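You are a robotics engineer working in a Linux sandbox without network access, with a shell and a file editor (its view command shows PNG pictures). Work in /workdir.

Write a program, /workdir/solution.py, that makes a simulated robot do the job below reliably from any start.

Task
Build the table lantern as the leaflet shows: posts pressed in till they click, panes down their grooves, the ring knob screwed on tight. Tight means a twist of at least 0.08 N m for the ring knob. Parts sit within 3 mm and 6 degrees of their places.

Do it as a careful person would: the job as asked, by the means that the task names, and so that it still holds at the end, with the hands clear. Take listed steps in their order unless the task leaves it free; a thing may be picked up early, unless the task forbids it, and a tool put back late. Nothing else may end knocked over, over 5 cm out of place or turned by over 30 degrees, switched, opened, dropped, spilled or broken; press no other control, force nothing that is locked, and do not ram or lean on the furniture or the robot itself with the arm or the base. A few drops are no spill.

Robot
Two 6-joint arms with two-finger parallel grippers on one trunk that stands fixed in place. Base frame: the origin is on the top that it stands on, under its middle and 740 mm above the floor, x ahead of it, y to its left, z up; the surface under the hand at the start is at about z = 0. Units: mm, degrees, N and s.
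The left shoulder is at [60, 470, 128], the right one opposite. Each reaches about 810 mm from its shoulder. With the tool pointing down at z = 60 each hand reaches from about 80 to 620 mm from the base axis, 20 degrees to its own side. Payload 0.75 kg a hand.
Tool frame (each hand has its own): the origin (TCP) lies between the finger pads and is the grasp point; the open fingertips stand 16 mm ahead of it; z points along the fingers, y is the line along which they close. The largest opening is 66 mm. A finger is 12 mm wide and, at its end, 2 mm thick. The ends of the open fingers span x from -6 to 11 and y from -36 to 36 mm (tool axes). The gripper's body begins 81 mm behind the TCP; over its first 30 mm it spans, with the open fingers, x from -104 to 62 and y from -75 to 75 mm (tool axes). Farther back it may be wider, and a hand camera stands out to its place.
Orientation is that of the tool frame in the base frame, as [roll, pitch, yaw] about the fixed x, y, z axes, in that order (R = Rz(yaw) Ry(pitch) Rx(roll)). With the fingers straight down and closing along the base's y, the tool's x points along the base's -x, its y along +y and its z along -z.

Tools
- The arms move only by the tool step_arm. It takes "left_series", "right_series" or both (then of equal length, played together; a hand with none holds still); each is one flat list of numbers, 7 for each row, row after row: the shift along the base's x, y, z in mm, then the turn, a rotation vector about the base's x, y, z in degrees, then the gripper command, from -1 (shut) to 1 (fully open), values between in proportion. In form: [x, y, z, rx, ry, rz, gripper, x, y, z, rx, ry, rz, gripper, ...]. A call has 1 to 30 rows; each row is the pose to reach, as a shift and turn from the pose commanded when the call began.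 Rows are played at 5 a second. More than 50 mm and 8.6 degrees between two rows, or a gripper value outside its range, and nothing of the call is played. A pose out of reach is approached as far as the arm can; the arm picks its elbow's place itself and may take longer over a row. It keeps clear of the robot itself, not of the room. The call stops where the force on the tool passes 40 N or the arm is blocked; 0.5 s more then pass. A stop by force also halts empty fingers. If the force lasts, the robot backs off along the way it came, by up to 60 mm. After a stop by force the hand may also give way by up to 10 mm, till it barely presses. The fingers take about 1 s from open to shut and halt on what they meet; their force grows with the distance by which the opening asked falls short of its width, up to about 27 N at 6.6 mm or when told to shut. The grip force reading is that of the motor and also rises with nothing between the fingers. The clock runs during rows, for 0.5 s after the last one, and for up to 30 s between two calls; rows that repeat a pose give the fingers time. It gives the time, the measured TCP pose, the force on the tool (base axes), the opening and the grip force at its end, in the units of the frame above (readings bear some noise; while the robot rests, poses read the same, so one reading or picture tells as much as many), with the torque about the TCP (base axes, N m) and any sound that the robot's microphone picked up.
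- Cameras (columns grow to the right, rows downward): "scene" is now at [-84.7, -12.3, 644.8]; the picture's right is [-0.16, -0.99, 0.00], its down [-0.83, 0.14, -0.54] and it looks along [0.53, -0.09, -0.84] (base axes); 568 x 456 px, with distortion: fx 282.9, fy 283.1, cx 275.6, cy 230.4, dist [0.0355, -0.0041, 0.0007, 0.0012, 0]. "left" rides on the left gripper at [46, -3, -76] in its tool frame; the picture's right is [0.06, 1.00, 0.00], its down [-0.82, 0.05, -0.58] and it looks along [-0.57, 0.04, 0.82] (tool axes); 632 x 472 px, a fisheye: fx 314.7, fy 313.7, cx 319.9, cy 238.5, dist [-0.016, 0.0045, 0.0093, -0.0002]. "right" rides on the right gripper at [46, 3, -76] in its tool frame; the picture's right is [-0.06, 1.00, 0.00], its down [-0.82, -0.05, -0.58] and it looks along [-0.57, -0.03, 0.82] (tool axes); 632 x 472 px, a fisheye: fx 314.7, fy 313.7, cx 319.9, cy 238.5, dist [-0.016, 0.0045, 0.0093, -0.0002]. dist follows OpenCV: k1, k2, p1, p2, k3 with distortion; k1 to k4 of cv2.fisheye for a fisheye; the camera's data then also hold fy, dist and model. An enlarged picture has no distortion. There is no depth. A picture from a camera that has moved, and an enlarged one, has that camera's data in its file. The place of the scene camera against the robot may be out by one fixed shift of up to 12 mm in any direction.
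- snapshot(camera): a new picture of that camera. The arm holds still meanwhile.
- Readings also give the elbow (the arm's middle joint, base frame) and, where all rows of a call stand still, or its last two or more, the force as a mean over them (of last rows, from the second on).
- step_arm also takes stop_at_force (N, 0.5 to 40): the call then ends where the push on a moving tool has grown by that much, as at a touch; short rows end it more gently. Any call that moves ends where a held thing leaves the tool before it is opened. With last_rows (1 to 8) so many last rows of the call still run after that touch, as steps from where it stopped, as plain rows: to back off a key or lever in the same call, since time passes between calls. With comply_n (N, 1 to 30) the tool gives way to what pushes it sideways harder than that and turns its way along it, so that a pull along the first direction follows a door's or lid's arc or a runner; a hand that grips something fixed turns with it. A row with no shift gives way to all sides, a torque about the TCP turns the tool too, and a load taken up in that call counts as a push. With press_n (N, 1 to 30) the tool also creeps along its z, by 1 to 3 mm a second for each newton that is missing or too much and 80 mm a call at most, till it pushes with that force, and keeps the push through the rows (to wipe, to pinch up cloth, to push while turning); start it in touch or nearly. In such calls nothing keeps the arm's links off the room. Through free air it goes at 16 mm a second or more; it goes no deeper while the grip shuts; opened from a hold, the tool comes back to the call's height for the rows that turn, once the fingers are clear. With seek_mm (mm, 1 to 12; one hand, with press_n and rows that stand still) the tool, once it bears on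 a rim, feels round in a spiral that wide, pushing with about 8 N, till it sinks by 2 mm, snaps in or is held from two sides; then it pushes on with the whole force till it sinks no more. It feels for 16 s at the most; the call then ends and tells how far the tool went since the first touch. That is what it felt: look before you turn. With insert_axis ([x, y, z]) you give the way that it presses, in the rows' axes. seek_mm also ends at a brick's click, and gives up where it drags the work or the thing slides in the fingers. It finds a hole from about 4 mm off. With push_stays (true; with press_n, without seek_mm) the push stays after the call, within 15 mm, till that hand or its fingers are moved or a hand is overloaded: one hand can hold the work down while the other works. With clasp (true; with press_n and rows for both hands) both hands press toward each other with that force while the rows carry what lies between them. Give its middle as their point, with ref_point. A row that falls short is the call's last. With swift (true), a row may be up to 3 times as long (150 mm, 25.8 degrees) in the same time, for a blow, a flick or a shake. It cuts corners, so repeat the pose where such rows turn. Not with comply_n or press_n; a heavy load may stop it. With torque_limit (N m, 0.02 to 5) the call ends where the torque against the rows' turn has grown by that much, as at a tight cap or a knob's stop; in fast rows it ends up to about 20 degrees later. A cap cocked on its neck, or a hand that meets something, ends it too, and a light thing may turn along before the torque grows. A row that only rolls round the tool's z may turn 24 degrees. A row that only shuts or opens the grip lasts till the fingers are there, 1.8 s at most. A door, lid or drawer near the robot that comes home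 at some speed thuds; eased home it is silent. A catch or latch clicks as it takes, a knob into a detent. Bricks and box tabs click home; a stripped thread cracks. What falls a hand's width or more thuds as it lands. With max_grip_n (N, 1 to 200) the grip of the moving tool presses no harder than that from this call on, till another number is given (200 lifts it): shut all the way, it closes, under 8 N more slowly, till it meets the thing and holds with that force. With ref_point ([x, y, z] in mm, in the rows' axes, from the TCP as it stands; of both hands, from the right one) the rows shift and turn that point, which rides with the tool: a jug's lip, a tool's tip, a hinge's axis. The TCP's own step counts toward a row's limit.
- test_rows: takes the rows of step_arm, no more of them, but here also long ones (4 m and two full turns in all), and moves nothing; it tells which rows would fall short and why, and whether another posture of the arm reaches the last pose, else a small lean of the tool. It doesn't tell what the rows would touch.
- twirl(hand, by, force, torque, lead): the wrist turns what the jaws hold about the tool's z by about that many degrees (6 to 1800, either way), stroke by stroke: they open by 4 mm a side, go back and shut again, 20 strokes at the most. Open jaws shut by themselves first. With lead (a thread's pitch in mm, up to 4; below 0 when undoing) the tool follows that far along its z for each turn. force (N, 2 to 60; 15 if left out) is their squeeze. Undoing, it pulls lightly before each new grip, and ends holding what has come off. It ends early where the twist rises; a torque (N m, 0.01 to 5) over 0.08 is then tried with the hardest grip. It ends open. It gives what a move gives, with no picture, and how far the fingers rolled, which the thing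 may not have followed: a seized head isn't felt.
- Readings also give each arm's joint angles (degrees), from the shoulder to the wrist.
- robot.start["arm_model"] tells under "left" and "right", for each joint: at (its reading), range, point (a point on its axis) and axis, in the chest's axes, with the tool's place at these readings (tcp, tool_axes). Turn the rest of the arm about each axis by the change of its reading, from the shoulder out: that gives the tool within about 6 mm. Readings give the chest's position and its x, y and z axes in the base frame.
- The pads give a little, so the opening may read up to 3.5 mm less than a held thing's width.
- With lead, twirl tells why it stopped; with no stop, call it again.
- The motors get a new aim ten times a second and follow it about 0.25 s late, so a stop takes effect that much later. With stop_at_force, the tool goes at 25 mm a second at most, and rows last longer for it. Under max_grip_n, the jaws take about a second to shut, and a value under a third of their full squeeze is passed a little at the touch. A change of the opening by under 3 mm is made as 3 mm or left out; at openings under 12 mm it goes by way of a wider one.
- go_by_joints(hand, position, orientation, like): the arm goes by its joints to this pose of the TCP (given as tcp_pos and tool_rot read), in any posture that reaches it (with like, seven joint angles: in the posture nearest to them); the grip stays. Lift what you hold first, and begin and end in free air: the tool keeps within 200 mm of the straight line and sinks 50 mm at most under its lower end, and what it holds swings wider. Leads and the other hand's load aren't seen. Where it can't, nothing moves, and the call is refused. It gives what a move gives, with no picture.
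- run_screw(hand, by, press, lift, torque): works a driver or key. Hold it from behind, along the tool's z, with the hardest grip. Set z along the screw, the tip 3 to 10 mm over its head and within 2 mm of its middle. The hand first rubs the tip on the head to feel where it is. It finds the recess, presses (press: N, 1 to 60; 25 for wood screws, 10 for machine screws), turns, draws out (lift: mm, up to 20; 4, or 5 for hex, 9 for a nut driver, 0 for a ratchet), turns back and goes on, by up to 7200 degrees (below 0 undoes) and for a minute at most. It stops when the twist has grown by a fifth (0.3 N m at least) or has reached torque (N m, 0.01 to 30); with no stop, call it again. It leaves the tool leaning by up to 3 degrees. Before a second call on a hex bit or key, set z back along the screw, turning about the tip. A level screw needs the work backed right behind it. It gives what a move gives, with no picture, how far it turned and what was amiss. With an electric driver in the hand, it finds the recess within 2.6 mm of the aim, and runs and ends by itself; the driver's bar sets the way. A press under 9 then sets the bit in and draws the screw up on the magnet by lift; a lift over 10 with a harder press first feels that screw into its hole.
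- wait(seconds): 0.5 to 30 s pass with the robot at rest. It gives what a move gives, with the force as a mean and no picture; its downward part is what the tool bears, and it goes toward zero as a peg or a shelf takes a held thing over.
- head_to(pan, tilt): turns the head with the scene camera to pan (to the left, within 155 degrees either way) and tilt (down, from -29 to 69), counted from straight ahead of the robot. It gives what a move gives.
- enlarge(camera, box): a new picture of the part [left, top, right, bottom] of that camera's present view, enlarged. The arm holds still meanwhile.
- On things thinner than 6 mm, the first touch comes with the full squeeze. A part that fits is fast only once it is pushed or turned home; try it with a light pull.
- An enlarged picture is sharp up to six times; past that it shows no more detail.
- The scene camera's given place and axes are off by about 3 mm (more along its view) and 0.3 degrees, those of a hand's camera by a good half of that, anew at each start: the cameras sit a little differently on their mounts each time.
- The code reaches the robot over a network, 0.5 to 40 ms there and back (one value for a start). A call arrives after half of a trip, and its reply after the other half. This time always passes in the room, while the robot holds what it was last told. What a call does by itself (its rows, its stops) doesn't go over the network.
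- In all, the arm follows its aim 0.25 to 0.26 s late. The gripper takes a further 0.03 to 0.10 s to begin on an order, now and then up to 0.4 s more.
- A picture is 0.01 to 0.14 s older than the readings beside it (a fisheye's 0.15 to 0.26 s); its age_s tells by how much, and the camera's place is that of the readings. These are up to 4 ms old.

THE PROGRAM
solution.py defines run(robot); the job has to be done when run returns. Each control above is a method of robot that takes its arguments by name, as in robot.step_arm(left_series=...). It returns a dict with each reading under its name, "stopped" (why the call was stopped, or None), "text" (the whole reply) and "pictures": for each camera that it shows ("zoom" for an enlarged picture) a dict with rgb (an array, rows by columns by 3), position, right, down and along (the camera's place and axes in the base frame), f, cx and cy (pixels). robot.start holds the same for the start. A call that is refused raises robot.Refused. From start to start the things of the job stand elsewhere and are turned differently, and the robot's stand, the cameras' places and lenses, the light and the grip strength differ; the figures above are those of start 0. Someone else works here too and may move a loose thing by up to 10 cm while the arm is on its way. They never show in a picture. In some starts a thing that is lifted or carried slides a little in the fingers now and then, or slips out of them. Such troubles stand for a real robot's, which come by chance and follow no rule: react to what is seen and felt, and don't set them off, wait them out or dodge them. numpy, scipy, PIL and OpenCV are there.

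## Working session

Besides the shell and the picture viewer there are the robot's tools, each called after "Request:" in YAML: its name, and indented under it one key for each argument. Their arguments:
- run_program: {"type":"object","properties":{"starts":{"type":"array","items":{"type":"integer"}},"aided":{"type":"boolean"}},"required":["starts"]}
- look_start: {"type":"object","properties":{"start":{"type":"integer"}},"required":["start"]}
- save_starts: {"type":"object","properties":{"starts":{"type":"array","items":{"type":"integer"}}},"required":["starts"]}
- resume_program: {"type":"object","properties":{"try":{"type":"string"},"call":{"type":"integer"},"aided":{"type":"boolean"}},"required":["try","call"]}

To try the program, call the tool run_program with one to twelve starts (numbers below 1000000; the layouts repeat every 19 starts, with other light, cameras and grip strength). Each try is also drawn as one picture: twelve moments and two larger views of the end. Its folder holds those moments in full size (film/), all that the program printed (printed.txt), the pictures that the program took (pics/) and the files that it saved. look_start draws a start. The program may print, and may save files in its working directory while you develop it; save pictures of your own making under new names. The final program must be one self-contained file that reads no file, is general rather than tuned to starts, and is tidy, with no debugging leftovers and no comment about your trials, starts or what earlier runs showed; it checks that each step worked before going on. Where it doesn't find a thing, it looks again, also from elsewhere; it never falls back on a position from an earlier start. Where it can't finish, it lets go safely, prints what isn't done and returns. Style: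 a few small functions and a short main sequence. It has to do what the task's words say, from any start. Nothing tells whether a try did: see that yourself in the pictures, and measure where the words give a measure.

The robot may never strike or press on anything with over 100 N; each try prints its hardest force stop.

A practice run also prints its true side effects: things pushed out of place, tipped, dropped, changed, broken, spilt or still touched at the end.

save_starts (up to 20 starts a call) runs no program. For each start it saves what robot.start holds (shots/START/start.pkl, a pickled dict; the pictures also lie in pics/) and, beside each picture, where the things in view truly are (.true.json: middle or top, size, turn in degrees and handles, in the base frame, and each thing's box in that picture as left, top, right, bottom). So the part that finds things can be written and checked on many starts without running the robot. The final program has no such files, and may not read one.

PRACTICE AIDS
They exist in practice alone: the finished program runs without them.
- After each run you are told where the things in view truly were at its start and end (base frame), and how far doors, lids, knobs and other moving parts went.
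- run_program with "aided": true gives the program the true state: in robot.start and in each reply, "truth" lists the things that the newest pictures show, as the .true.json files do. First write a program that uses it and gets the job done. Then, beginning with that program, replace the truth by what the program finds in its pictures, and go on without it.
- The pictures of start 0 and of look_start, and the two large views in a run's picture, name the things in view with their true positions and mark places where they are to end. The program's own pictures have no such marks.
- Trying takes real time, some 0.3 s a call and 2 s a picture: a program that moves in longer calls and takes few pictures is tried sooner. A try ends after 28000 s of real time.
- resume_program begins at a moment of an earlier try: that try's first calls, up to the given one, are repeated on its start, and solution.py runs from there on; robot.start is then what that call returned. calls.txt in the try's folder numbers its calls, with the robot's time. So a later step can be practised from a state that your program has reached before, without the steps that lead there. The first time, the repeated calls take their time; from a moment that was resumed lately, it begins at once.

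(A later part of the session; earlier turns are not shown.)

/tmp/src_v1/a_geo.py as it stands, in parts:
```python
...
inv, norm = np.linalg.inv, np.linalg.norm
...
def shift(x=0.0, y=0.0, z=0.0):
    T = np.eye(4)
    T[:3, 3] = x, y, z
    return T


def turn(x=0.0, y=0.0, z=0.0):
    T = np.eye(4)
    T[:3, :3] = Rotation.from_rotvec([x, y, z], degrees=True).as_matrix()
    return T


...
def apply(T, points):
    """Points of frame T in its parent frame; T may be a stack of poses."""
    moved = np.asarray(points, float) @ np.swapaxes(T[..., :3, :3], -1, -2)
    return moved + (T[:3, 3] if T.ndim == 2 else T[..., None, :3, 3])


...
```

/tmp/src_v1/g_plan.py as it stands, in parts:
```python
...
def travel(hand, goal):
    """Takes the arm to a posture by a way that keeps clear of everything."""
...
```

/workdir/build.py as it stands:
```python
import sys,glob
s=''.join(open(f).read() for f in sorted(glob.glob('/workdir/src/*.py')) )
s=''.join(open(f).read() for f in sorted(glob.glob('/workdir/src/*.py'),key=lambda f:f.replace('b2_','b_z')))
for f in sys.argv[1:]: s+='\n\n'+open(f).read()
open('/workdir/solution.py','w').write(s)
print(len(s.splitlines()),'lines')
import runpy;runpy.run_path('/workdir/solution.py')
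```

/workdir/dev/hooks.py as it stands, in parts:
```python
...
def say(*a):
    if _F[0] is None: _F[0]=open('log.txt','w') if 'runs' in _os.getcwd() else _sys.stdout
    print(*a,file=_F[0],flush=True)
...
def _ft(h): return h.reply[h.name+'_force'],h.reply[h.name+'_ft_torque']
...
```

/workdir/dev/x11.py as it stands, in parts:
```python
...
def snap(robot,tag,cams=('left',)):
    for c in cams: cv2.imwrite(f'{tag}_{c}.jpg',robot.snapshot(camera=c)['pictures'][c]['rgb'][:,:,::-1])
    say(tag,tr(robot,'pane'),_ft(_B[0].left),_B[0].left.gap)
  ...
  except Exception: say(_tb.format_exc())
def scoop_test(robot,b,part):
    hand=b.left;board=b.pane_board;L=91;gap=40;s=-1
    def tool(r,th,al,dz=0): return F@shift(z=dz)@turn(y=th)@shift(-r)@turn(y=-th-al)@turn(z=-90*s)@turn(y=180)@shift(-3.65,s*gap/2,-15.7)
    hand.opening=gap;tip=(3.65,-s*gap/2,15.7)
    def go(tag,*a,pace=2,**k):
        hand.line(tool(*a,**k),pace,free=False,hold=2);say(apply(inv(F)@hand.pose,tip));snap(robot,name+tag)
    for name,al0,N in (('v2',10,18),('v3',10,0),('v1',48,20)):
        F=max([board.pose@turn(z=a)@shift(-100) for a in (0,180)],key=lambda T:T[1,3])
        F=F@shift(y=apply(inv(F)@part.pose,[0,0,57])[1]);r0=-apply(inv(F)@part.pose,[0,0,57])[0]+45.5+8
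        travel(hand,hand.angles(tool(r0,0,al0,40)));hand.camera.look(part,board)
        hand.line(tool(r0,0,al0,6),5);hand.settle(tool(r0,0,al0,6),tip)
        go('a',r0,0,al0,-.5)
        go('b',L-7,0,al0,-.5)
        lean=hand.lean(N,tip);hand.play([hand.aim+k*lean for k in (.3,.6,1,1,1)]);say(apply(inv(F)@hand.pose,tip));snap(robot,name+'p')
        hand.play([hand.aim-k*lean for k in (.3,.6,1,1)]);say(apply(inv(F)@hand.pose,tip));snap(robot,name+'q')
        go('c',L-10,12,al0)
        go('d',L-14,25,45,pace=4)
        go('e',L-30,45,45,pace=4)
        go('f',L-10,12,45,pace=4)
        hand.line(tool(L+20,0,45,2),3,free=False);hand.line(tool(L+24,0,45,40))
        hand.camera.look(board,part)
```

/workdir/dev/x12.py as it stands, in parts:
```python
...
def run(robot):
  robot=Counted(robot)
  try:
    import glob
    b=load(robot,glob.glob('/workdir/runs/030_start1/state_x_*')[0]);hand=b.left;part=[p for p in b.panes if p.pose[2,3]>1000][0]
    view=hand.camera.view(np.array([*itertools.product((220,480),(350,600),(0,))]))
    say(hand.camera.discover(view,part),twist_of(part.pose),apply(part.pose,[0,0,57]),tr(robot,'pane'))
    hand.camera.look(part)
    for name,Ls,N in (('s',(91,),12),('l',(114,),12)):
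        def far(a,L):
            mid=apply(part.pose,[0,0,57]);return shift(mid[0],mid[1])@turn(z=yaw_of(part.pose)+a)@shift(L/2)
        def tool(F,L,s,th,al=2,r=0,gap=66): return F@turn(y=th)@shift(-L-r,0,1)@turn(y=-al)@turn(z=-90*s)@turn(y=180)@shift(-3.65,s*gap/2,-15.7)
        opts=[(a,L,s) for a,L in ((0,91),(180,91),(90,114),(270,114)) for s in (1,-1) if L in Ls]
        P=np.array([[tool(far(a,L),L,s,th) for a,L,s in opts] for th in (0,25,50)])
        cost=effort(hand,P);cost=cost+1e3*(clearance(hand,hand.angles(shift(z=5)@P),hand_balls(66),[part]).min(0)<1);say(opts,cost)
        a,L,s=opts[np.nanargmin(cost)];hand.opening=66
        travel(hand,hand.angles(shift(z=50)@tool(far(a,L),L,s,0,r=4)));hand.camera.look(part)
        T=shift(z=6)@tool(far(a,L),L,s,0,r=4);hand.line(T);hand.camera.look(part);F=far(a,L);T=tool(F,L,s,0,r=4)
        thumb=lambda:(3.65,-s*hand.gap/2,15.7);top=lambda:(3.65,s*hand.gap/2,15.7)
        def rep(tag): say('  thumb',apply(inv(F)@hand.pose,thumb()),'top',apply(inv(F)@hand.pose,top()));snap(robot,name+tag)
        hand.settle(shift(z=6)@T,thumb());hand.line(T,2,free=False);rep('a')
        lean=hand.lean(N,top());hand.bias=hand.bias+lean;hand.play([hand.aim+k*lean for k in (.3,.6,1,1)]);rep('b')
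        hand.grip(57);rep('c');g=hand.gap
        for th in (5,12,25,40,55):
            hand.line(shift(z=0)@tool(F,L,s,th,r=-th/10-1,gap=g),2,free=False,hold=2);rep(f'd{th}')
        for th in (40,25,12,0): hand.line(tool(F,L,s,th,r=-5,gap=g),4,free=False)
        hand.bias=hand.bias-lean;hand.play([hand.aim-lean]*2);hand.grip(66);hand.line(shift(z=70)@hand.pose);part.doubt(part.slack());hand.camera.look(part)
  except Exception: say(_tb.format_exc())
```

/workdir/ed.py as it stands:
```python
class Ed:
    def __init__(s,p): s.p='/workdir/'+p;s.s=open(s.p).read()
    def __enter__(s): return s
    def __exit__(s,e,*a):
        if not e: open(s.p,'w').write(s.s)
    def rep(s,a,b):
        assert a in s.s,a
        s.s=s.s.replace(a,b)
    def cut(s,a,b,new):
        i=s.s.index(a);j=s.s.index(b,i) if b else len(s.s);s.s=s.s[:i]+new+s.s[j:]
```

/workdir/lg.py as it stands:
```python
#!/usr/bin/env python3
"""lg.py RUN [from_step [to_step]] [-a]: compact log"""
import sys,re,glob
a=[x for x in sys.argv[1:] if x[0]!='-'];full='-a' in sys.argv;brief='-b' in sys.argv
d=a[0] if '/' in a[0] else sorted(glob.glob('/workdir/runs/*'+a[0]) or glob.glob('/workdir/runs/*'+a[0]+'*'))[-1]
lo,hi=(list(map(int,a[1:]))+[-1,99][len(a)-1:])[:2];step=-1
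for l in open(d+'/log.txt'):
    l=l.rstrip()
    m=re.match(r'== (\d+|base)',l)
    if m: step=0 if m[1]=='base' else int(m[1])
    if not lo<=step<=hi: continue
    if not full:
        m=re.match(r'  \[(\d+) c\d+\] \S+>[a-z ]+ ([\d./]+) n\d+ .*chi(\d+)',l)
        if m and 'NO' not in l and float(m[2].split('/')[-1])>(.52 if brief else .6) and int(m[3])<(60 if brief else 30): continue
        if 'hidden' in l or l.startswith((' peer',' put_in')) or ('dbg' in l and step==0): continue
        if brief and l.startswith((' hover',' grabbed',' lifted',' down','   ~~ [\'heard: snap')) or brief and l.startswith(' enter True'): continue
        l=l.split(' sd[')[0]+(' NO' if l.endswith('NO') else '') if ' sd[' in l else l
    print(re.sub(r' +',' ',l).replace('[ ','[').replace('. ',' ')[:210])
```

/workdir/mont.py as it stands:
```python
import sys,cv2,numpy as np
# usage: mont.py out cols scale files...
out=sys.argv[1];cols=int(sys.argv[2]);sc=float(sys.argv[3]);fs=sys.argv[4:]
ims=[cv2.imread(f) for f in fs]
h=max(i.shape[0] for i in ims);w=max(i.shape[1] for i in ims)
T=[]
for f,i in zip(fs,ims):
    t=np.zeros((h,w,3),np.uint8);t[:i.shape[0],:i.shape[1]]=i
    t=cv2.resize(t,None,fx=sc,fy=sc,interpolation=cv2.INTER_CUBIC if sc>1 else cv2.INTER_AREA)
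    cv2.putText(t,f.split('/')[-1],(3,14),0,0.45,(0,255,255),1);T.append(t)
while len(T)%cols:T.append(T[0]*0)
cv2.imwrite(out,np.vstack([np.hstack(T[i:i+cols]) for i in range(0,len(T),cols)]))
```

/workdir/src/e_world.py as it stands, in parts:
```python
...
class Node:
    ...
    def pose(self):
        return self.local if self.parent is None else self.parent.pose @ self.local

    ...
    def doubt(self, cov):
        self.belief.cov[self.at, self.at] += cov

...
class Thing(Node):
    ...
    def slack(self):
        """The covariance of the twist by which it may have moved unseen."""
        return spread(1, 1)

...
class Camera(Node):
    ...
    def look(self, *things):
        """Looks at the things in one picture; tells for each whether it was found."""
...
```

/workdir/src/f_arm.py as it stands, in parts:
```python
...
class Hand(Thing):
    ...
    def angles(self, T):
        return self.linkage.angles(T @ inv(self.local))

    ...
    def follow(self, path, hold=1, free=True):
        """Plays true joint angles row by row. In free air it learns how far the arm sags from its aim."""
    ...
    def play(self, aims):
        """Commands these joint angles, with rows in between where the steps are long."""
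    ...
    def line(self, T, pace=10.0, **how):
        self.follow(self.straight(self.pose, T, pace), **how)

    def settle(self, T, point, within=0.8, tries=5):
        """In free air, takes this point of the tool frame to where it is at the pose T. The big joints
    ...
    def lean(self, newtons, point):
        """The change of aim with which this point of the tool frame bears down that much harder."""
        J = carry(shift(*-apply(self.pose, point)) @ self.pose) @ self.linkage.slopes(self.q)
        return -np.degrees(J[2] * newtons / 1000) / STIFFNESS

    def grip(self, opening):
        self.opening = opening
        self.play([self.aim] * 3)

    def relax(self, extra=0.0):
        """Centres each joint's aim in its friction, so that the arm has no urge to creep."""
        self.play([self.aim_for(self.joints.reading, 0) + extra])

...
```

View /tmp/m.png

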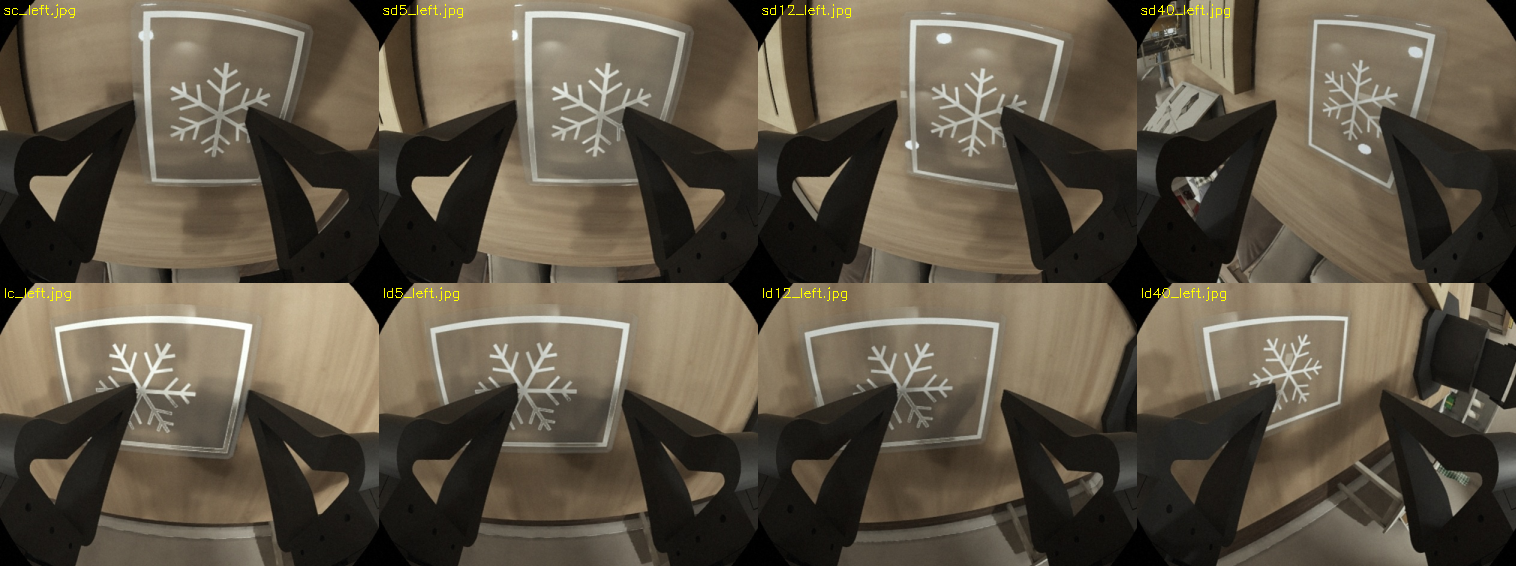

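```bash
cd /workdir && python3 - <<'EOF'
from ed import Ed
with Ed('dev/x12.py') as e:
    e.rep("(('s',(91,),12),('l',(114,),12))","(('s',(91,),22),('l',(114,),22))")
    e.cut("        lean=hand.lean(N,top())","  except Exception","""        b0=hand.bias;lean=hand.lean(N,top());hand.bias=hand.bias+lean;hand.play([hand.aim+k*lean for k in (.3,.6,1,1)]);rep('b')
        hand.grip(55);rep('c');g=hand.gap;K=N
        for th in (2,4,7,10,15,20,26,32,40,48,55):
            K=np.clip(K+.5*(N*(1-th/110)-_ft(hand)[0][2]),10,34);hand.bias=b0+hand.lean(K,top())
            hand.line(tool(F,L,s,th,r=-th/10-1,gap=g),1.5,free=False,hold=1);say(K);rep(f'd{th}')
            if hand.gap<56: break
        hand.bias=b0+hand.lean(10,top())
        for th in range(th,-1,-8): hand.line(tool(F,L,s,th,r=-5,gap=g),4,free=False)
        hand.bias=b0;hand.relax();hand.grip(66);hand.line(shift(z=70)@hand.pose);part.doubt(part.slack());hand.camera.look(part)
""")
EOF
python3 build.py dev/hooks.py dev/x12.py; tail -22 dev/x12.py | head -8
```

```text
1782 lines
        def far(a,L):
            mid=apply(part.pose,[0,0,57]);return shift(mid[0],mid[1])@turn(z=yaw_of(part.pose)+a)@shift(L/2)
        def tool(F,L,s,th,al=2,r=0,gap=66): return F@turn(y=th)@shift(-L-r,0,1)@turn(y=-al)@turn(z=-90*s)@turn(y=180)@shift(-3.65,s*gap/2,-15.7)
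        opts=[(a,L,s) for a,L in ((0,91),(180,91),(90,114),(270,114)) for s in (1,-1) if L in Ls]
        P=np.array([[tool(far(a,L),L,s,th) for a,L,s in opts] for th in (0,25,50)])
        cost=effort(hand,P);cost=cost+1e3*(clearance(hand,hand.angles(shift(z=5)@P),hand_balls(66),[part]).min(0)<1);say(opts,cost)
        a,L,s=opts[np.nanargmin(cost)];hand.opening=66
        travel(hand,hand.angles(shift(z=50)@tool(far(a,L),L,s,0,r=4)));hand.camera.look(part)
```

Request:
resume_program:
  try: "030_start1"
  call: 354
  aided: true

```text
start 1: the program ran to its end; ended at 740 s after 41 calls; force stops 0; side effects: none; picture: runs/037_start1/film.png
truly, at the start (base frame, mm): cast lantern base middle [218.0, 14.0, 17.0], turned -43.0 degrees; snowflake pane middle [320.0, 331.0, 64.0], turned -7.0 degrees; snowflake pane middle [314.0, 282.0, 64.0], turned -7.0 degrees; snowflake pane middle [307.0, 232.0, 64.0], turned -7.0 degrees; snowflake pane middle [301.0, 183.0, 64.0], turned -7.0 degrees; beeswax candle middle [422.0, -267.0, 35.0], turned 101.0 degrees; top frame middle [245.0, -374.0, 6.0], turned 4.0 degrees; lantern roof middle [253.0, -183.0, 38.0], turned -93.0 degrees; corner post middle [165.0, 371.0, 76.0], turned -113.0 degrees; corner post middle [146.0, 325.0, 76.0], turned -113.0 degrees; corner post middle [127.0, 279.0, 76.0], turned -113.0 degrees; corner post middle [107.0, 233.0, 76.0], turned -113.0 degrees; ring knob middle [107.0, -148.0, 8.0], turned 148.0 degrees; pane board middle [310.0, 255.0, 13.0], turned -97.0 degrees; lantern leaflet middle [520.0, 34.0, 133.0], turned -86.0 degrees; post board middle [136.0, 302.0, 11.0], turned -113.0 degrees
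truly, at the end (base frame, mm): cast lantern base middle [251.0, 48.0, 17.0], turned -11.0 degrees; snowflake pane middle [202.0, 58.0, 81.0], turned -101.0 degrees; snowflake pane middle [242.0, 0.0, 81.0], turned -11.0 degrees; snowflake pane middle [364.0, 479.0, 2.0], turned 89.0 degrees; snowflake pane middle [301.0, 183.0, 64.0], turned -7.0 degrees; beeswax candle middle [251.0, 48.0, 59.0], turned 179.0 degrees; top frame middle [245.0, -374.0, 6.0], turned 4.0 degrees; lantern roof middle [253.0, -183.0, 38.0], turned -93.0 degrees; corner post middle [310.0, 88.0, 79.0], turned -101.0 degrees; corner post middle [193.0, 9.0, 79.0], turned -101.0 degrees; corner post middle [291.0, -10.0, 79.0], turned -101.0 degrees; corner post middle [211.0, 107.0, 79.0], turned -101.0 degrees; ring knob middle [107.0, -148.0, 8.0], turned 148.0 degrees; pane board middle [310.0, 255.0, 13.0], turned -97.0 degrees; post board middle [136.0, 303.0, 11.0], turned -113.0 degrees
```

```bash
cd /workdir && cat runs/037_start1/log.txt | cut -c1-220 | tail -n +6
```

```text
  [003 c360] left>pane 0.75 n655 d[ 0.2  0.5 -0.   0.1  0.   0. ] chi1 sd[0.2 0.4 0.1 0.3 0.2 0.3]
  thumb [-95.2  -1.2   1.3] top [-29.4  -1.3   3.5]
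sa [([364.0, 476.0, 2.0], 89.0, 90)] ([-0.2, -0.6, 0.8], [0.01, 0.05, 0.04]) 65.9 0.0
  thumb [-95.2   0.9  -1.5] top [-29.4   0.7   0.8]
sb [([364.0, 476.0, 1.0], 89.0, 90)] ([2.0, -1.3, 22.2], [0.7, 0.07, -0.02]) 65.9 0.1
  thumb [-90.9   1.3  -1.7] top [-30.7   0.9   0.8]
sc [([364.0, 476.0, 1.0], 89.0, 90)] ([2.7, 1.3, 26.3], [0.46, 0.03, 0.06]) 60.2 16.7
19.65
  thumb [-90.3   1.5   1.3] top [-34.6   1.5   1.4]
sd2 [([364.0, 476.0, 1.0], 89.0, 90)] ([0.6, -1.2, 8.4], [0.02, -0.04, -0.03]) 55.7 2.3
  [004 c376] left>pane 0.84 n658 d[ 2.6  1.2 -0.7  0.2  0.1  0. ] chi2 sd[0.3 0.6 0.2 0.3 0.3 0.3]
[(90, 114, 1), (90, 114, -1), (270, 114, 1), (270, 114, -1)] [inf inf 2.2 2.2]
  [005 c378] left>pane 0.81 n663 d[-0.7  0.7 -0.6  0.1 -0.  -0. ] chi1 sd[0.2 0.5 0.2 0.3 0.2 0.3]
  [006 c380] left>pane 0.77 n602 d[ 0.2 -0.  -1.3  0.2  0.  -0. ] chi3 sd[0.2 0.5 0.2 0.3 0.2 0.3]
  thumb [-117.7    0.5    0.6] top [-51.8   0.4   2.6]
la [([364.0, 479.0, 2.0], 89.0, 90)] ([0.2, -0.7, 1.0], [0.04, 0.01, 0.01]) 65.9 0.0
  thumb [-118.2    0.6   -0.3] top [-52.4   0.5   1.7]
lb [([363.0, 479.0, 1.0], 89.0, 90)] ([4.2, -1.0, 20.5], [-0.08, -0.74, 0.03]) 65.9 0.2
  thumb [-115.2    0.7   -0.3] top [-56.2   0.6   1.6]
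lc [([360.0, 479.0, 1.0], 89.0, 90)] ([1.7, 0.3, 24.8], [-0.11, -0.91, 0.02]) 59.0 12.7
20.4
  thumb [-112.7    0.7    2.1] top [-57.    0.6   1.8]
ld2 [([359.0, 479.0, 1.0], 89.0, 90)] ([1.1, -0.5, 16.2], [-0.08, -0.56, -0.02]) 55.7 1.8
  [007 c395] left>pane 0.85 n586 d[-0.2  1.1  0.8  0.1 -0.1 -0. ] chi1 sd[0.4 0.6 0.2 0.3 0.3 0.3]
```

```bash
cd /workdir && python3 - <<'EOF'
from ed import Ed
with Ed('dev/x11.py') as e:
    e.cut("def scoop_test","        hand.camera.look(board,part)\n","""def scoop_test(robot,b,part):
    hand=b.left;board=b.pane_board;L=91;gap=30;s=-1
    def tool(r,th,al,dz=0,p=0): return F@shift(p,0,dz)@turn(y=th)@shift(-r)@turn(y=-th-al)@turn(z=-90*s)@turn(y=180)@shift(-3.65,s*gap/2,-15.7)
    hand.opening=gap;tip=(3.65,-s*gap/2,15.7)
    def rep(tag): say(apply(inv(F)@hand.pose,tip));snap(robot,name+tag)
    for name,al0,push in (('a',10,12),):
        F=max([board.pose@turn(z=a)@shift(-100) for a in (0,180)],key=lambda T:T[1,3])
        F=F@shift(y=apply(inv(F)@part.pose,[0,0,57])[1]);r0=-apply(inv(F)@part.pose,[0,0,57])[0]+45.5+8
        travel(hand,hand.angles(tool(r0,0,al0,40)));hand.camera.look(part,board)
        hand.line(tool(r0,0,al0,6),5);hand.settle(tool(r0,0,al0,6),tip)
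        hand.line(tool(r0,0,al0,-.5),2,free=False);hand.line(tool(L,0,al0,-.5,6),2,free=False);rep('0')
        for t0,t1 in ((0,20),(20,40),(40,60),(60,80),(80,92),(92,104)):
            hand.follow(hand.angles(np.array([tool(L-np.interp(t,[40,65],[0,5]),t,np.interp(t,[60,100],[al0,0]),0,6+np.interp(t,[0,50],[0,push])) for t in np.arange(t0+2,t1+1,2)])),1,False);rep(str(t1))
        hand.line(shift(z=12)@hand.pose,2,free=False);rep('up')
        hand.line(shift(z=60)@hand.pose);rep('off')
""")
EOF
tail -3 dev/x11.py;python3 build.py dev/hooks.py dev/x11.py
```

```text
        hand.line(shift(z=12)@hand.pose,2,free=False);rep('up')
        hand.line(shift(z=60)@hand.pose);rep('off')
        hand.camera.look(board,part)
1774 lines
```

Request:
resume_program:
  try: "034_start1"
  call: 367
  aided: true

```text
start 1: the program ran to its end; ended at 737 s after 24 calls; force stops 0; side effects: none; picture: runs/038_start1/film.png
truly, at the start (base frame, mm): cast lantern base middle [218.0, 14.0, 17.0], turned -43.0 degrees; snowflake pane middle [320.0, 331.0, 64.0], turned -7.0 degrees; snowflake pane middle [314.0, 282.0, 64.0], turned -7.0 degrees; snowflake pane middle [307.0, 232.0, 64.0], turned -7.0 degrees; snowflake pane middle [301.0, 183.0, 64.0], turned -7.0 degrees; beeswax candle middle [422.0, -267.0, 35.0], turned 101.0 degrees; top frame middle [245.0, -374.0, 6.0], turned 4.0 degrees; lantern roof middle [253.0, -183.0, 38.0], turned -93.0 degrees; corner post middle [165.0, 371.0, 76.0], turned -113.0 degrees; corner post middle [146.0, 325.0, 76.0], turned -113.0 degrees; corner post middle [127.0, 279.0, 76.0], turned -113.0 degrees; corner post middle [107.0, 233.0, 76.0], turned -113.0 degrees; ring knob middle [107.0,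 -148.0, 8.0], turned 148.0 degrees; pane board middle [310.0, 255.0, 13.0], turned -97.0 degrees; lantern leaflet middle [520.0, 34.0, 133.0], turned -86.0 degrees; post board middle [136.0, 302.0, 11.0], turned -113.0 degrees
truly, at the end (base frame, mm): cast lantern base middle [251.0, 48.0, 17.0], turned -11.0 degrees; snowflake pane middle [202.0, 58.0, 81.0], turned -101.0 degrees; snowflake pane middle [242.0, 0.0, 81.0], turned -11.0 degrees; snowflake pane middle [331.0, 395.0, 2.0], turned 82.0 degrees; snowflake pane middle [300.0, 178.0, 64.0], turned -8.0 degrees; beeswax candle middle [251.0, 48.0, 59.0], turned 179.0 degrees; top frame middle [245.0, -374.0, 6.0], turned 4.0 degrees; lantern roof middle [253.0, -183.0, 38.0], turned -93.0 degrees; corner post middle [310.0, 88.0, 79.0], turned -101.0 degrees; corner post middle [193.0, 9.0, 79.0], turned -101.0 degrees; corner post middle [291.0, -10.0, 79.0], turned -101.0 degrees; corner post middle [211.0, 107.0, 79.0], turned -101.0 degrees; ring knob middle [107.0, -148.0, 8.0], turned 148.0 degrees; pane board middle [309.0, 249.0, 13.0], turned -98.0 degrees; post board middle [136.0, 303.0, 11.0], turned -113.0 degrees; lantern leaflet middle [520.0, 34.0, 133.0], turned -86.0 degrees
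```

```bash
cd /workdir && cat runs/038_start1/log.txt | cut -c1-220
```

```text
  [000 c369] left>pane 0.85 n482 d[-0.3  1.5 -0.3  0.1 -0.  -0.2] chi3 sd[0.4 0.6 0.2 0.3 0.3 0.3]
  [001 c369] left>pane board 0.68/0.68 n836 d[-0.2 -0.1 -0.9 -0.3  0.  -0. ] chi3 sd[0.5 0.3 0.3 0.3 0.1 0.2]
[-89.6   0.3   0.8]
a0 [([330.0, 399.0, 2.0], 83.0, 90), ([310.0, 255.0, 13.0], -97.0, 0)] ([2.2, 2.7, -1.1], [0.0, 0.04, -0.01]) 30.2
[-79.7   0.7  33.3]
a20 [([330.0, 392.0, 18.0], 83.0, 90), ([310.0, 251.0, 13.0], -97.0, 0)] ([1.1, 4.1, -0.3], [0.04, -0.05, -0.03]) 30.4
[-54.1   0.8  59.5]
a40 [([331.0, 395.0, 2.0], 82.0, 90), ([309.0, 249.0, 13.0], -98.0, 0)] ([0.8, 0.5, -1.0], [-0.01, -0.07, -0.01]) 29.9
[-25.8   0.6  75.5]
a60 [([331.0, 395.0, 2.0], 82.0, 90), ([309.0, 249.0, 13.0], -98.0, 0)] ([0.0, 0.7, -1.1], [0.01, -0.03, 0.0]) 29.9
[ 3.4  0.1 84.1]
a80 [([331.0, 395.0, 2.0], 82.0, 90), ([309.0, 249.0, 13.0], -98.0, 0)] ([-1.6, 1.0, -0.4], [0.05, -0.01, -0.03]) 29.9
[20.8 -0.6 85.9]
a92 [([331.0, 395.0, 2.0], 82.0, 90), ([309.0, 249.0, 13.0], -98.0, 0)] ([-1.6, 1.1, -0.3], [-0.08, -0.02, -0.06]) 29.9
[38.4  0.5 82.6]
a104 [([331.0, 395.0, 2.0], 82.0, 90), ([309.0, 249.0, 13.0], -98.0, 0)] ([-1.1, 0.7, -0.4], [0.0, 0.04, -0.02]) 29.9
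[39.3  0.2 95.8]
aup [([331.0, 395.0, 2.0], 82.0, 90), ([309.0, 249.0, 13.0], -98.0, 0)] ([-0.7, 0.4, -2.3], [-0.03, -0.02, -0.03]) 29.9
[ 39.7   0.6 156.1]
aoff [([331.0, 395.0, 2.0], 82.0, 90), ([309.0, 249.0, 13.0], -98.0, 0)] ([0.4, -0.3, -1.3], [-0.04, -0.06, 0.01]) 29.9
  [002 c391] left>pane board 0.87 n622 d[ 6.4 -0.4 -1.2  0.2 -0.3 -0.3] chi22 sd[0.3 0.3 0.6 0.3 0.2 0.2]
  [003 c391] left>pane 0.39/0.88 n360 d[-3.3  3.4 -1.   0.  -6.5  0.7] chi12 sd[0.7 0.8 0.3 0.3 0.6 0.2]
```

```bash
cd /workdir && python3 - <<'EOF'
from ed import Ed
with Ed('dev/x11.py') as e:
    e.rep("(('a',10,12),)","(('a',8,20),)")
    e.rep("((0,20),(20,40),(40,60),(60,80),(80,92),(92,104))","((0,64),(64,80),(80,96),(96,104))")
    e.rep("np.arange(t0+2,t1+1,2)","np.arange(t0+8,t1+1,8)")
    e.rep("np.interp(t,[40,65],[0,5])","np.interp(t,[50,65],[0,3])")
EOF
python3 build.py dev/hooks.py dev/x11.py
```

```text
1774 lines
```

Request:
resume_program:
  try: "034_start1"
  call: 367
  aided: true

```text
start 1: the program ran to its end; ended at 726 s after 19 calls; force stops 0; side effects: none; picture: runs/039_start1/film.png
truly, at the start (base frame, mm): cast lantern base middle [218.0, 14.0, 17.0], turned -43.0 degrees; snowflake pane middle [320.0, 331.0, 64.0], turned -7.0 degrees; snowflake pane middle [314.0, 282.0, 64.0], turned -7.0 degrees; snowflake pane middle [307.0, 232.0, 64.0], turned -7.0 degrees; snowflake pane middle [301.0, 183.0, 64.0], turned -7.0 degrees; beeswax candle middle [422.0, -267.0, 35.0], turned 101.0 degrees; top frame middle [245.0, -374.0, 6.0], turned 4.0 degrees; lantern roof middle [253.0, -183.0, 38.0], turned -93.0 degrees; corner post middle [165.0, 371.0, 76.0], turned -113.0 degrees; corner post middle [146.0, 325.0, 76.0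], turned -113.0 degrees; corner post middle [127.0, 279.0, 76.0], turned -113.0 degrees; corner post middle [107.0, 233.0, 76.0], turned -113.0 degrees; ring knob middle [107.0, -148.0, 8.0], turned 148.0 degrees; pane board middle [310.0, 255.0, 13.0], turned -97.0 degrees; lantern leaflet middle [520.0, 34.0, 133.0], turned -86.0 degrees; post board middle [136.0, 302.0, 11.0], turned -113.0 degrees
truly, at the end (base frame, mm): cast lantern base middle [251.0, 48.0, 17.0], turned -11.0 degrees; snowflake pane middle [202.0, 58.0, 81.0], turned -101.0 degrees; snowflake pane middle [242.0, 0.0, 81.0], turned -11.0 degrees; snowflake pane middle [324.0, 368.0, 17.0], turned -98.0 degrees; snowflake pane middle [299.0, 170.0, 64.0], turned -8.0 degrees; beeswax candle middle [251.0, 48.0, 59.0], turned 179.0 degrees; top frame middle [245.0, -374.0, 6.0], turned 4.0 degrees; lantern roof middle [253.0, -183.0, 38.0], turned -93.0 degrees; corner post middle [310.0, 88.0, 79.0], turned -101.0 degrees; corner post middle [193.0, 9.0, 79.0], turned -101.0 degrees; corner post middle [291.0, -10.0, 79.0], turned -101.0 degrees; corner post middle [211.0, 107.0, 79.0], turned -101.0 degrees; ring knob middle [107.0, -148.0, 8.0], turned 148.0 degrees; pane board middle [308.0, 241.0, 13.0], turned -98.0 degrees; post board middle [136.0, 303.0, 11.0], turned -113.0 degrees; lantern leaflet middle [520.0, 34.0, 133.0], turned -86.0 degrees
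```

```bash
cd /workdir && cat runs/039_start1/log.txt | cut -c1-220;  python3 mont.py /tmp/m.png 3 0.7 runs/039_start1/a{64,80,96,104,up,off}_left.jpg
```

```text
  [000 c369] left>pane 0.87 n472 d[-0.1  1.4 -0.3  0.1 -0.  -0.2] chi2 sd[0.3 0.6 0.2 0.3 0.3 0.3]
  [001 c369] left>pane board 0.68/0.68 n808 d[-0.3 -0.1 -0.8 -0.3  0.  -0. ] chi3 sd[0.5 0.3 0.3 0.2 0.1 0.2]
[-89.6   1.5  -0.3]
a0 [([330.0, 399.0, 2.0], 83.0, 90), ([310.0, 255.0, 13.0], -97.0, 0)] ([2.5, 3.2, -1.9], [0.04, -0.03, -0.03]) 30.2
[-17.1   2.9  85.1]
a64 [([325.0, 356.0, 43.0], 82.0, 90), ([308.0, 241.0, 13.0], -98.0, 0)] ([-0.4, 3.1, 5.6], [0.09, 0.01, 0.0]) 30.1
[10.6  3.1 90.2]
a80 [([308.0, 241.0, 13.0], -98.0, 0)] ([-1.4, 1.3, 5.8], [0.07, 0.02, -0.03]) 29.8
[35.8  0.5 87.5]
a96 [([324.0, 368.0, 17.0], -98.0, 90), ([308.0, 241.0, 13.0], -98.0, 0)] ([-1.7, 1.7, -0.5], [-0.01, 0.0, -0.04]) 29.9
[48.2  2.3 85.9]
a104 [([324.0, 368.0, 17.0], -98.0, 90), ([308.0, 241.0, 13.0], -98.0, 0)] ([-1.9, 0.6, -1.1], [-0.04, 0.02, -0.03]) 29.9
[48.8  2.  98.5]
aup [([324.0, 368.0, 17.0], -98.0, 90), ([308.0, 241.0, 13.0], -98.0, 0)] ([0.9, -0.3, -0.8], [-0.03, -0.01, 0.02]) 29.9
[ 48.9   1.5 159.3]
aoff [([324.0, 368.0, 17.0], -98.0, 90), ([308.0, 241.0, 13.0], -98.0, 0)] ([-0.2, -0.6, -0.8], [-0.02, -0.04, 0.0]) 29.9
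  [002 c386] left>pane board 0.85 n639 d[14.5 -0.9 -1.2  0.2 -0.7 -0.1] chi107 sd[0.3 0.3 0.7 0.3 0.2 0.2]
  [003 c386] left>pane 0.12/0.55 n261 d[-22.6   0.5  -6.5  -0.4  -7.    0.1] chi7 sd[0.9 0.9 0.4 0.3 0.7 0.3]
```

View /tmp/m.png

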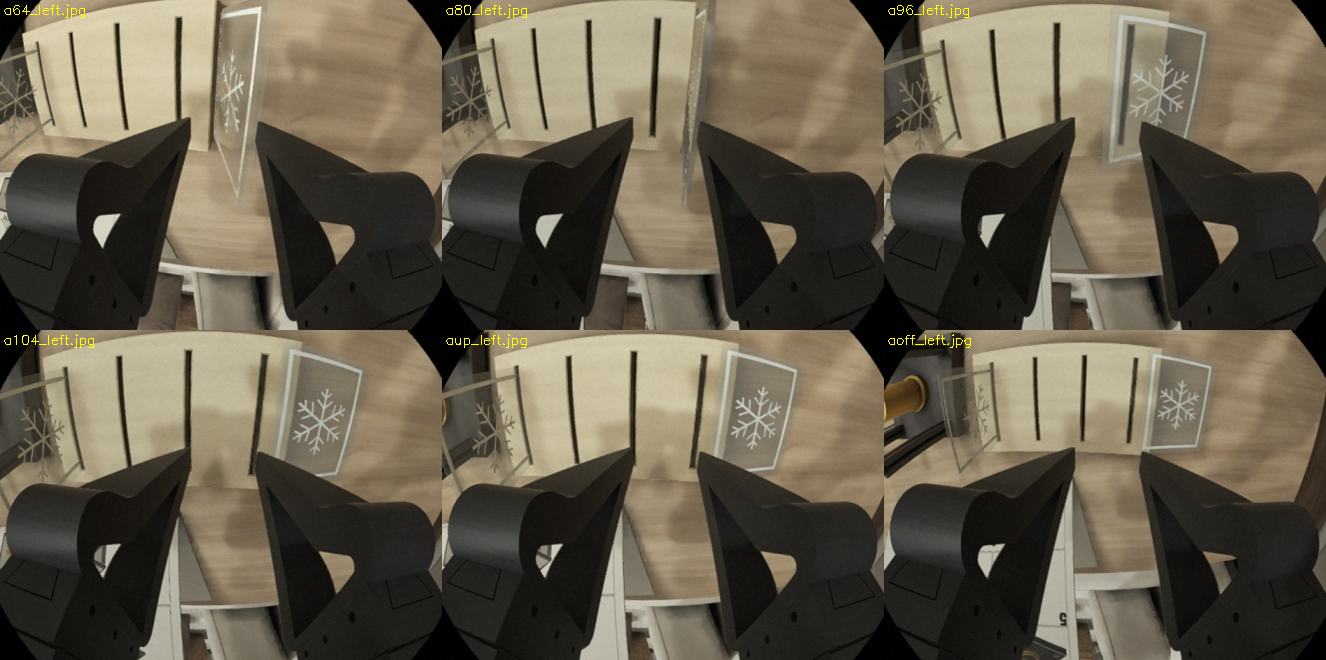

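```bash
cd /workdir
./lg.py 028_start4 -1 1 | head -60; cat dev/site.py; cat dev/replay.py
```

```text
== 1 candle c110 t235 r694
 way 2.5 [('right', [0.0, -0.0, 64.0, -166.0, 45.0, 29.0])]
 grabbed gap 38.9 hold err [0.1 0 -0 0 -0.2 0 ] grip 32.7
 lifted 38.9 [0.7, 0.3, -2.0] [-0.01, -0.06, -0.05] c119 t260 r721
 hover [-1.8 0.6 15.3 0.5 0.3 0 ] q [75 42 52.2 11 68.1 -32.2]
 hover [1.7 0.2 15.1 0.3 0.4 -0.2] q [74.6 41.5 53.1 11.3 67.8 -32.5]
 enter True [-1.3 -0 3.6 -0.1 0.4 0.1] [-0.9, -0.9, 0.1] [-0.09, -0.02, -0.01]
 down [-1.3 0.6 -0.2 0.2 0 0.2] [1.2, 1.6, 0.5] [-0.02, 0.07, -0.05] 38.9
 dbg sits [-0.6 0.1 -0.8 -0 -0 0 ]
== 2 post c142 t290 r769
 way 3.1 [('left', [0.0, 6.0, 90.0, 119.0, -119.0, 16.0])]
 grabbed gap 15.1 hold err [0.2 0 0.6 0 0.4 -0 ] grip 33.4
 lifted 15.1 [0.9, -0.6, -2.2] [-0.04, -0.01, 0.0] c151 t318 r801
 hover [1 0.9 19.6 0.2 -0.9 -0.1] q [-62.9 24.4 75.3 -11.5 90.2 -46.7]
 hover [0.4 -0.2 16.4 0 -0.4 -0 ] q [-63.1 24.9 75.2 -11.3 90.3 -47 ]
 enter True [0 -0.5 3.5 0 0.2 -0.1] [1.9, -4.3, 0.4] [-0.07, -0.07, 0.01]
 down [-0 -0.4 0.9 -0.1 -0 -0.1] [0.3, -0.9, 6.7] [0.17, 0.05, -0.05] 15.1
 ~~ ['heard: snap']
 dbg sits [-0 0 0.1 -0 0 -0.1]
== 3 post c168 t348 r861
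 way 3.0 [('left', [0.0, 7.0, 89.0, 116.0, -116.0, 21.0])]
 grabbed gap 15.1 hold err [-0.1 -0 0.5 0 0.1 -0 ] grip 32.9
 lifted 15.1 [0.8, -0.5, -2.1] [-0.02, 0.01, -0.04] c177 t372 r890
 hover [1.2 1 19.3 -0 -0.7 0.3] q [-71.2 14.9 91.1 -17.1 85.1 -53 ]
 hover [0.4 0.2 16.8 0.2 -0.6 -0 ] q [-71.5 14.9 91.6 -16.8 84.7 -53 ]
 enter True [-0.1 -0.5 3.9 -0.2 0.1 0.1] [1.2, -1.4, 0.2] [0.01, -0.03, 0.02]
 down [0.1 -0.5 0.6 -0.2 0.1 -0 ] [1.2, 0.7, 8.4] [0.19, -0.08, 0.01] 15.1
 ~~ ['heard: snap']
 dbg sits [0 -0.1 -0.2 -0 -0 -0.1]
== 4 post c197 t403 r952
 way 3.9 [('left', [0.0, 8.0, 88.0, 113.0, -113.0, 25.0])]
 grabbed gap 15.1 hold err [0.2 0 1.4 -0 0.1 0 ] grip 32.8
 lifted 15.1 [-0.2, 0.2, -1.8] [-0.05, -0.02, 0.0] c206 t430 r984
 hover [0.8 1.3 17.1 0.7 -0.1 0.1] q [-51.1 17.1 89.8 -14.3 93.3 -34.4]
 hover [0.8 1.1 16.9 0.7 -0.2 0.1] q [-51.1 17.1 89.8 -14.3 93.3 -34.4]
 enter True [-0.4 -0.4 3.8 0 0.2 -0.1] [1.1, -0.6, 1.4] [0.04, 0.01, 0.05]
 down [-0.4 -0.1 1.1 0.1 0.1 -0 ] [-0.4, 0.9, 8.4] [0.17, 0.01, 0.06] 15.1
 ~~ ['heard: snap']
 dbg sits [-0.1 0 -0 -0 0 0 ]
== 5 post c222 t454 r1036
 way 4.4 [('left', [0.0, 9.0, 88.0, 110.0, -110.0, 30.0])]
 grabbed gap 15.1 hold err [0.4 0 1.1 -0 0.1 -0 ] grip 32.8
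 lifted 15.1 [0.1, -1.1, -2.5] [-0.07, -0.02, 0.0] c231 t479 r1064
 hover [0.4 1 17.9 0.8 -0.2 -0.2] q [-59 5.8 107 -19.8 89.2 -39.6]
 hover [0.5 1.2 18.2 0.8 -0.3 -0.1] q [-59 5.8 107 -19.8 89.2 -39.6]
 enter True [-0.5 -0.3 2.8 0 0.4 0 ] [-0.4, -0.5, -0.1] [0.03, -0.04, -0.02]
 down [-0.4 -0.4 0.7 -0.2 0.2 0.3] [0.6, 1.1, 9.3] [0.21, 0.0, -0.03] 15.1
 ~~ ['heard: snap']
 dbg sits [-0.2 -0 -0 -0 0.1 0.3]
== 6 pane c247 t502 r1115
 way 1.0 [('left', [5.0, 0.0, 95.0, -0.0, -175.0, -0.0])]
 grabbed gap 1.8 hold err [0.3 0 0.8 -0 0.2 -0 ] grip 32.5
 lifted 1.8 [-0.5, -0.6, -1.6] [-0.04, 0.01, 0.02] c256 t526 r1142
 hover [-0.6 1.2 131 -1.9 -1.8 0.1] q [-62.8 -5.9 93.2 -3.9 93.5 -47.9]
 hover [-0.5 0.8 128.6 -1.9 -1.8 0 ] q [-62.8 -5.8 93.6 -3.9 93.1 -47.8]
 enter True [-0.7 -0.9 105.1 -0.2 0.1 -0.1] [0.7, -1.3, -0.3] [0.07, 0.03, -0.02]
 down [-0.3 -0.8 1 -0.2 0.1 -0.3] [-0.5, 2.5, 11.7] [0.19, 0.08, 0.05] 1.8
 dbg sits [-0.2 0.1 -0.7 1.2 -0 0.3]
== 7 pane c273 t555 r1199
 way 1.8 [('left', [1.0, 0.0, 96.0, 0.0, 165.0, 0.0])]
exec(open('/workdir/solution.py').read())
import warnings;warnings.simplefilter('ignore')
if not _os.environ.get('V'): say=lambda *a:None
for n in map(int,_sys.argv[1:]):
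    t0=t1=_time.time();b=offline(n);here=b.base.pose;out=[]
    try:
        S=choose_site(b.hands,b.base,places(b));b.base.local=S;t1=_time.time()
        for parts,place in places(b):
            w,pl=choose(b.hands,parts,S@place);out.append('%s%.1f'%(''.join(h.hand.name[0] for h in w.holds),w.cost+effort(w.holds[-1].hand,leaving(w.part.kind,pl@w.holds[-1].pose))))
            w.part.put(b.base,inv(S)@pl,spread(1,1));parts.remove(w.part)
    except Trouble as e: out.append(str(e));S=b.base.pose
    print(n,S[:2,3],(S-here)[:2,3],twist_of(S@inv(here))[5].round(),*out,'%.0fs %.0fs'%(t1-t0,_time.time()-t1),flush=True)
import json
def pic(run,n):
    d=json.load(open(f'/workdir/runs/{run}/pics/{n:03d}_zoom.json'));d=dict(d);d['rgb']=cv2.imread(f'/workdir/runs/{run}/pics/{n:03d}_zoom.png')[:,:,::-1].copy()
    for k,v in (('f','fx'),('position','pos')):
        if k not in d: d[k]=d[v]
    return d
def hview(hand,d):
    T=camera_pose(d)@inv(hand.mount)
    r=hand.linkage.angles(T)
    hand.track(T,r);hand.track(T,hand.joints.reading)
    return View(d,hand.camera.pose)
def overlay(view,things,box,k=3):
    x0,y0,x1,y1=box
    im=cv2.resize(((view.rgb[y0:y1,x0:x1,::-1]/255.)**.7*255).astype(np.uint8),None,fx=k,fy=k,interpolation=cv2.INTER_CUBIC)
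    for shape,T,c in things:
        s=visible(view,shape,T,(),3000)
        for p in (view.project(apply(T,s[0]))-[x0,y0]+.5)*k-.5: cv2.circle(im,tuple(np.rint(p).astype(int)),1,c,-1)
    return im
GLASS=Shape().solid(square((45.5,1.5),0),square((45.5,1.5),114))
import glob,re
def picnums(run):
    calls=[int(l.split()[0]) for l in open(f'/workdir/runs/{run}/calls.txt') if ' enlarge' in l]
    pics=sorted(int(f.split('/')[-1][:-9]) for f in glob.glob(f'/workdir/runs/{run}/pics/*_zoom.png'))
    return dict(zip(calls,pics))Traceback (most recent call last):
  File "/workdir/./lg.py", line 18, in <module>
    print(re.sub(r' +',' ',l).replace('[ ','[').replace('. ',' ')[:210])
    ~~~~~^^^^^^^^^^^^^^^^^^^^^^^^^^^^^^^^^^^^^^^^^^^^^^^^^^^^^^^^^^^^^^^
BrokenPipeError: [Errno 32] Broken pipe
```

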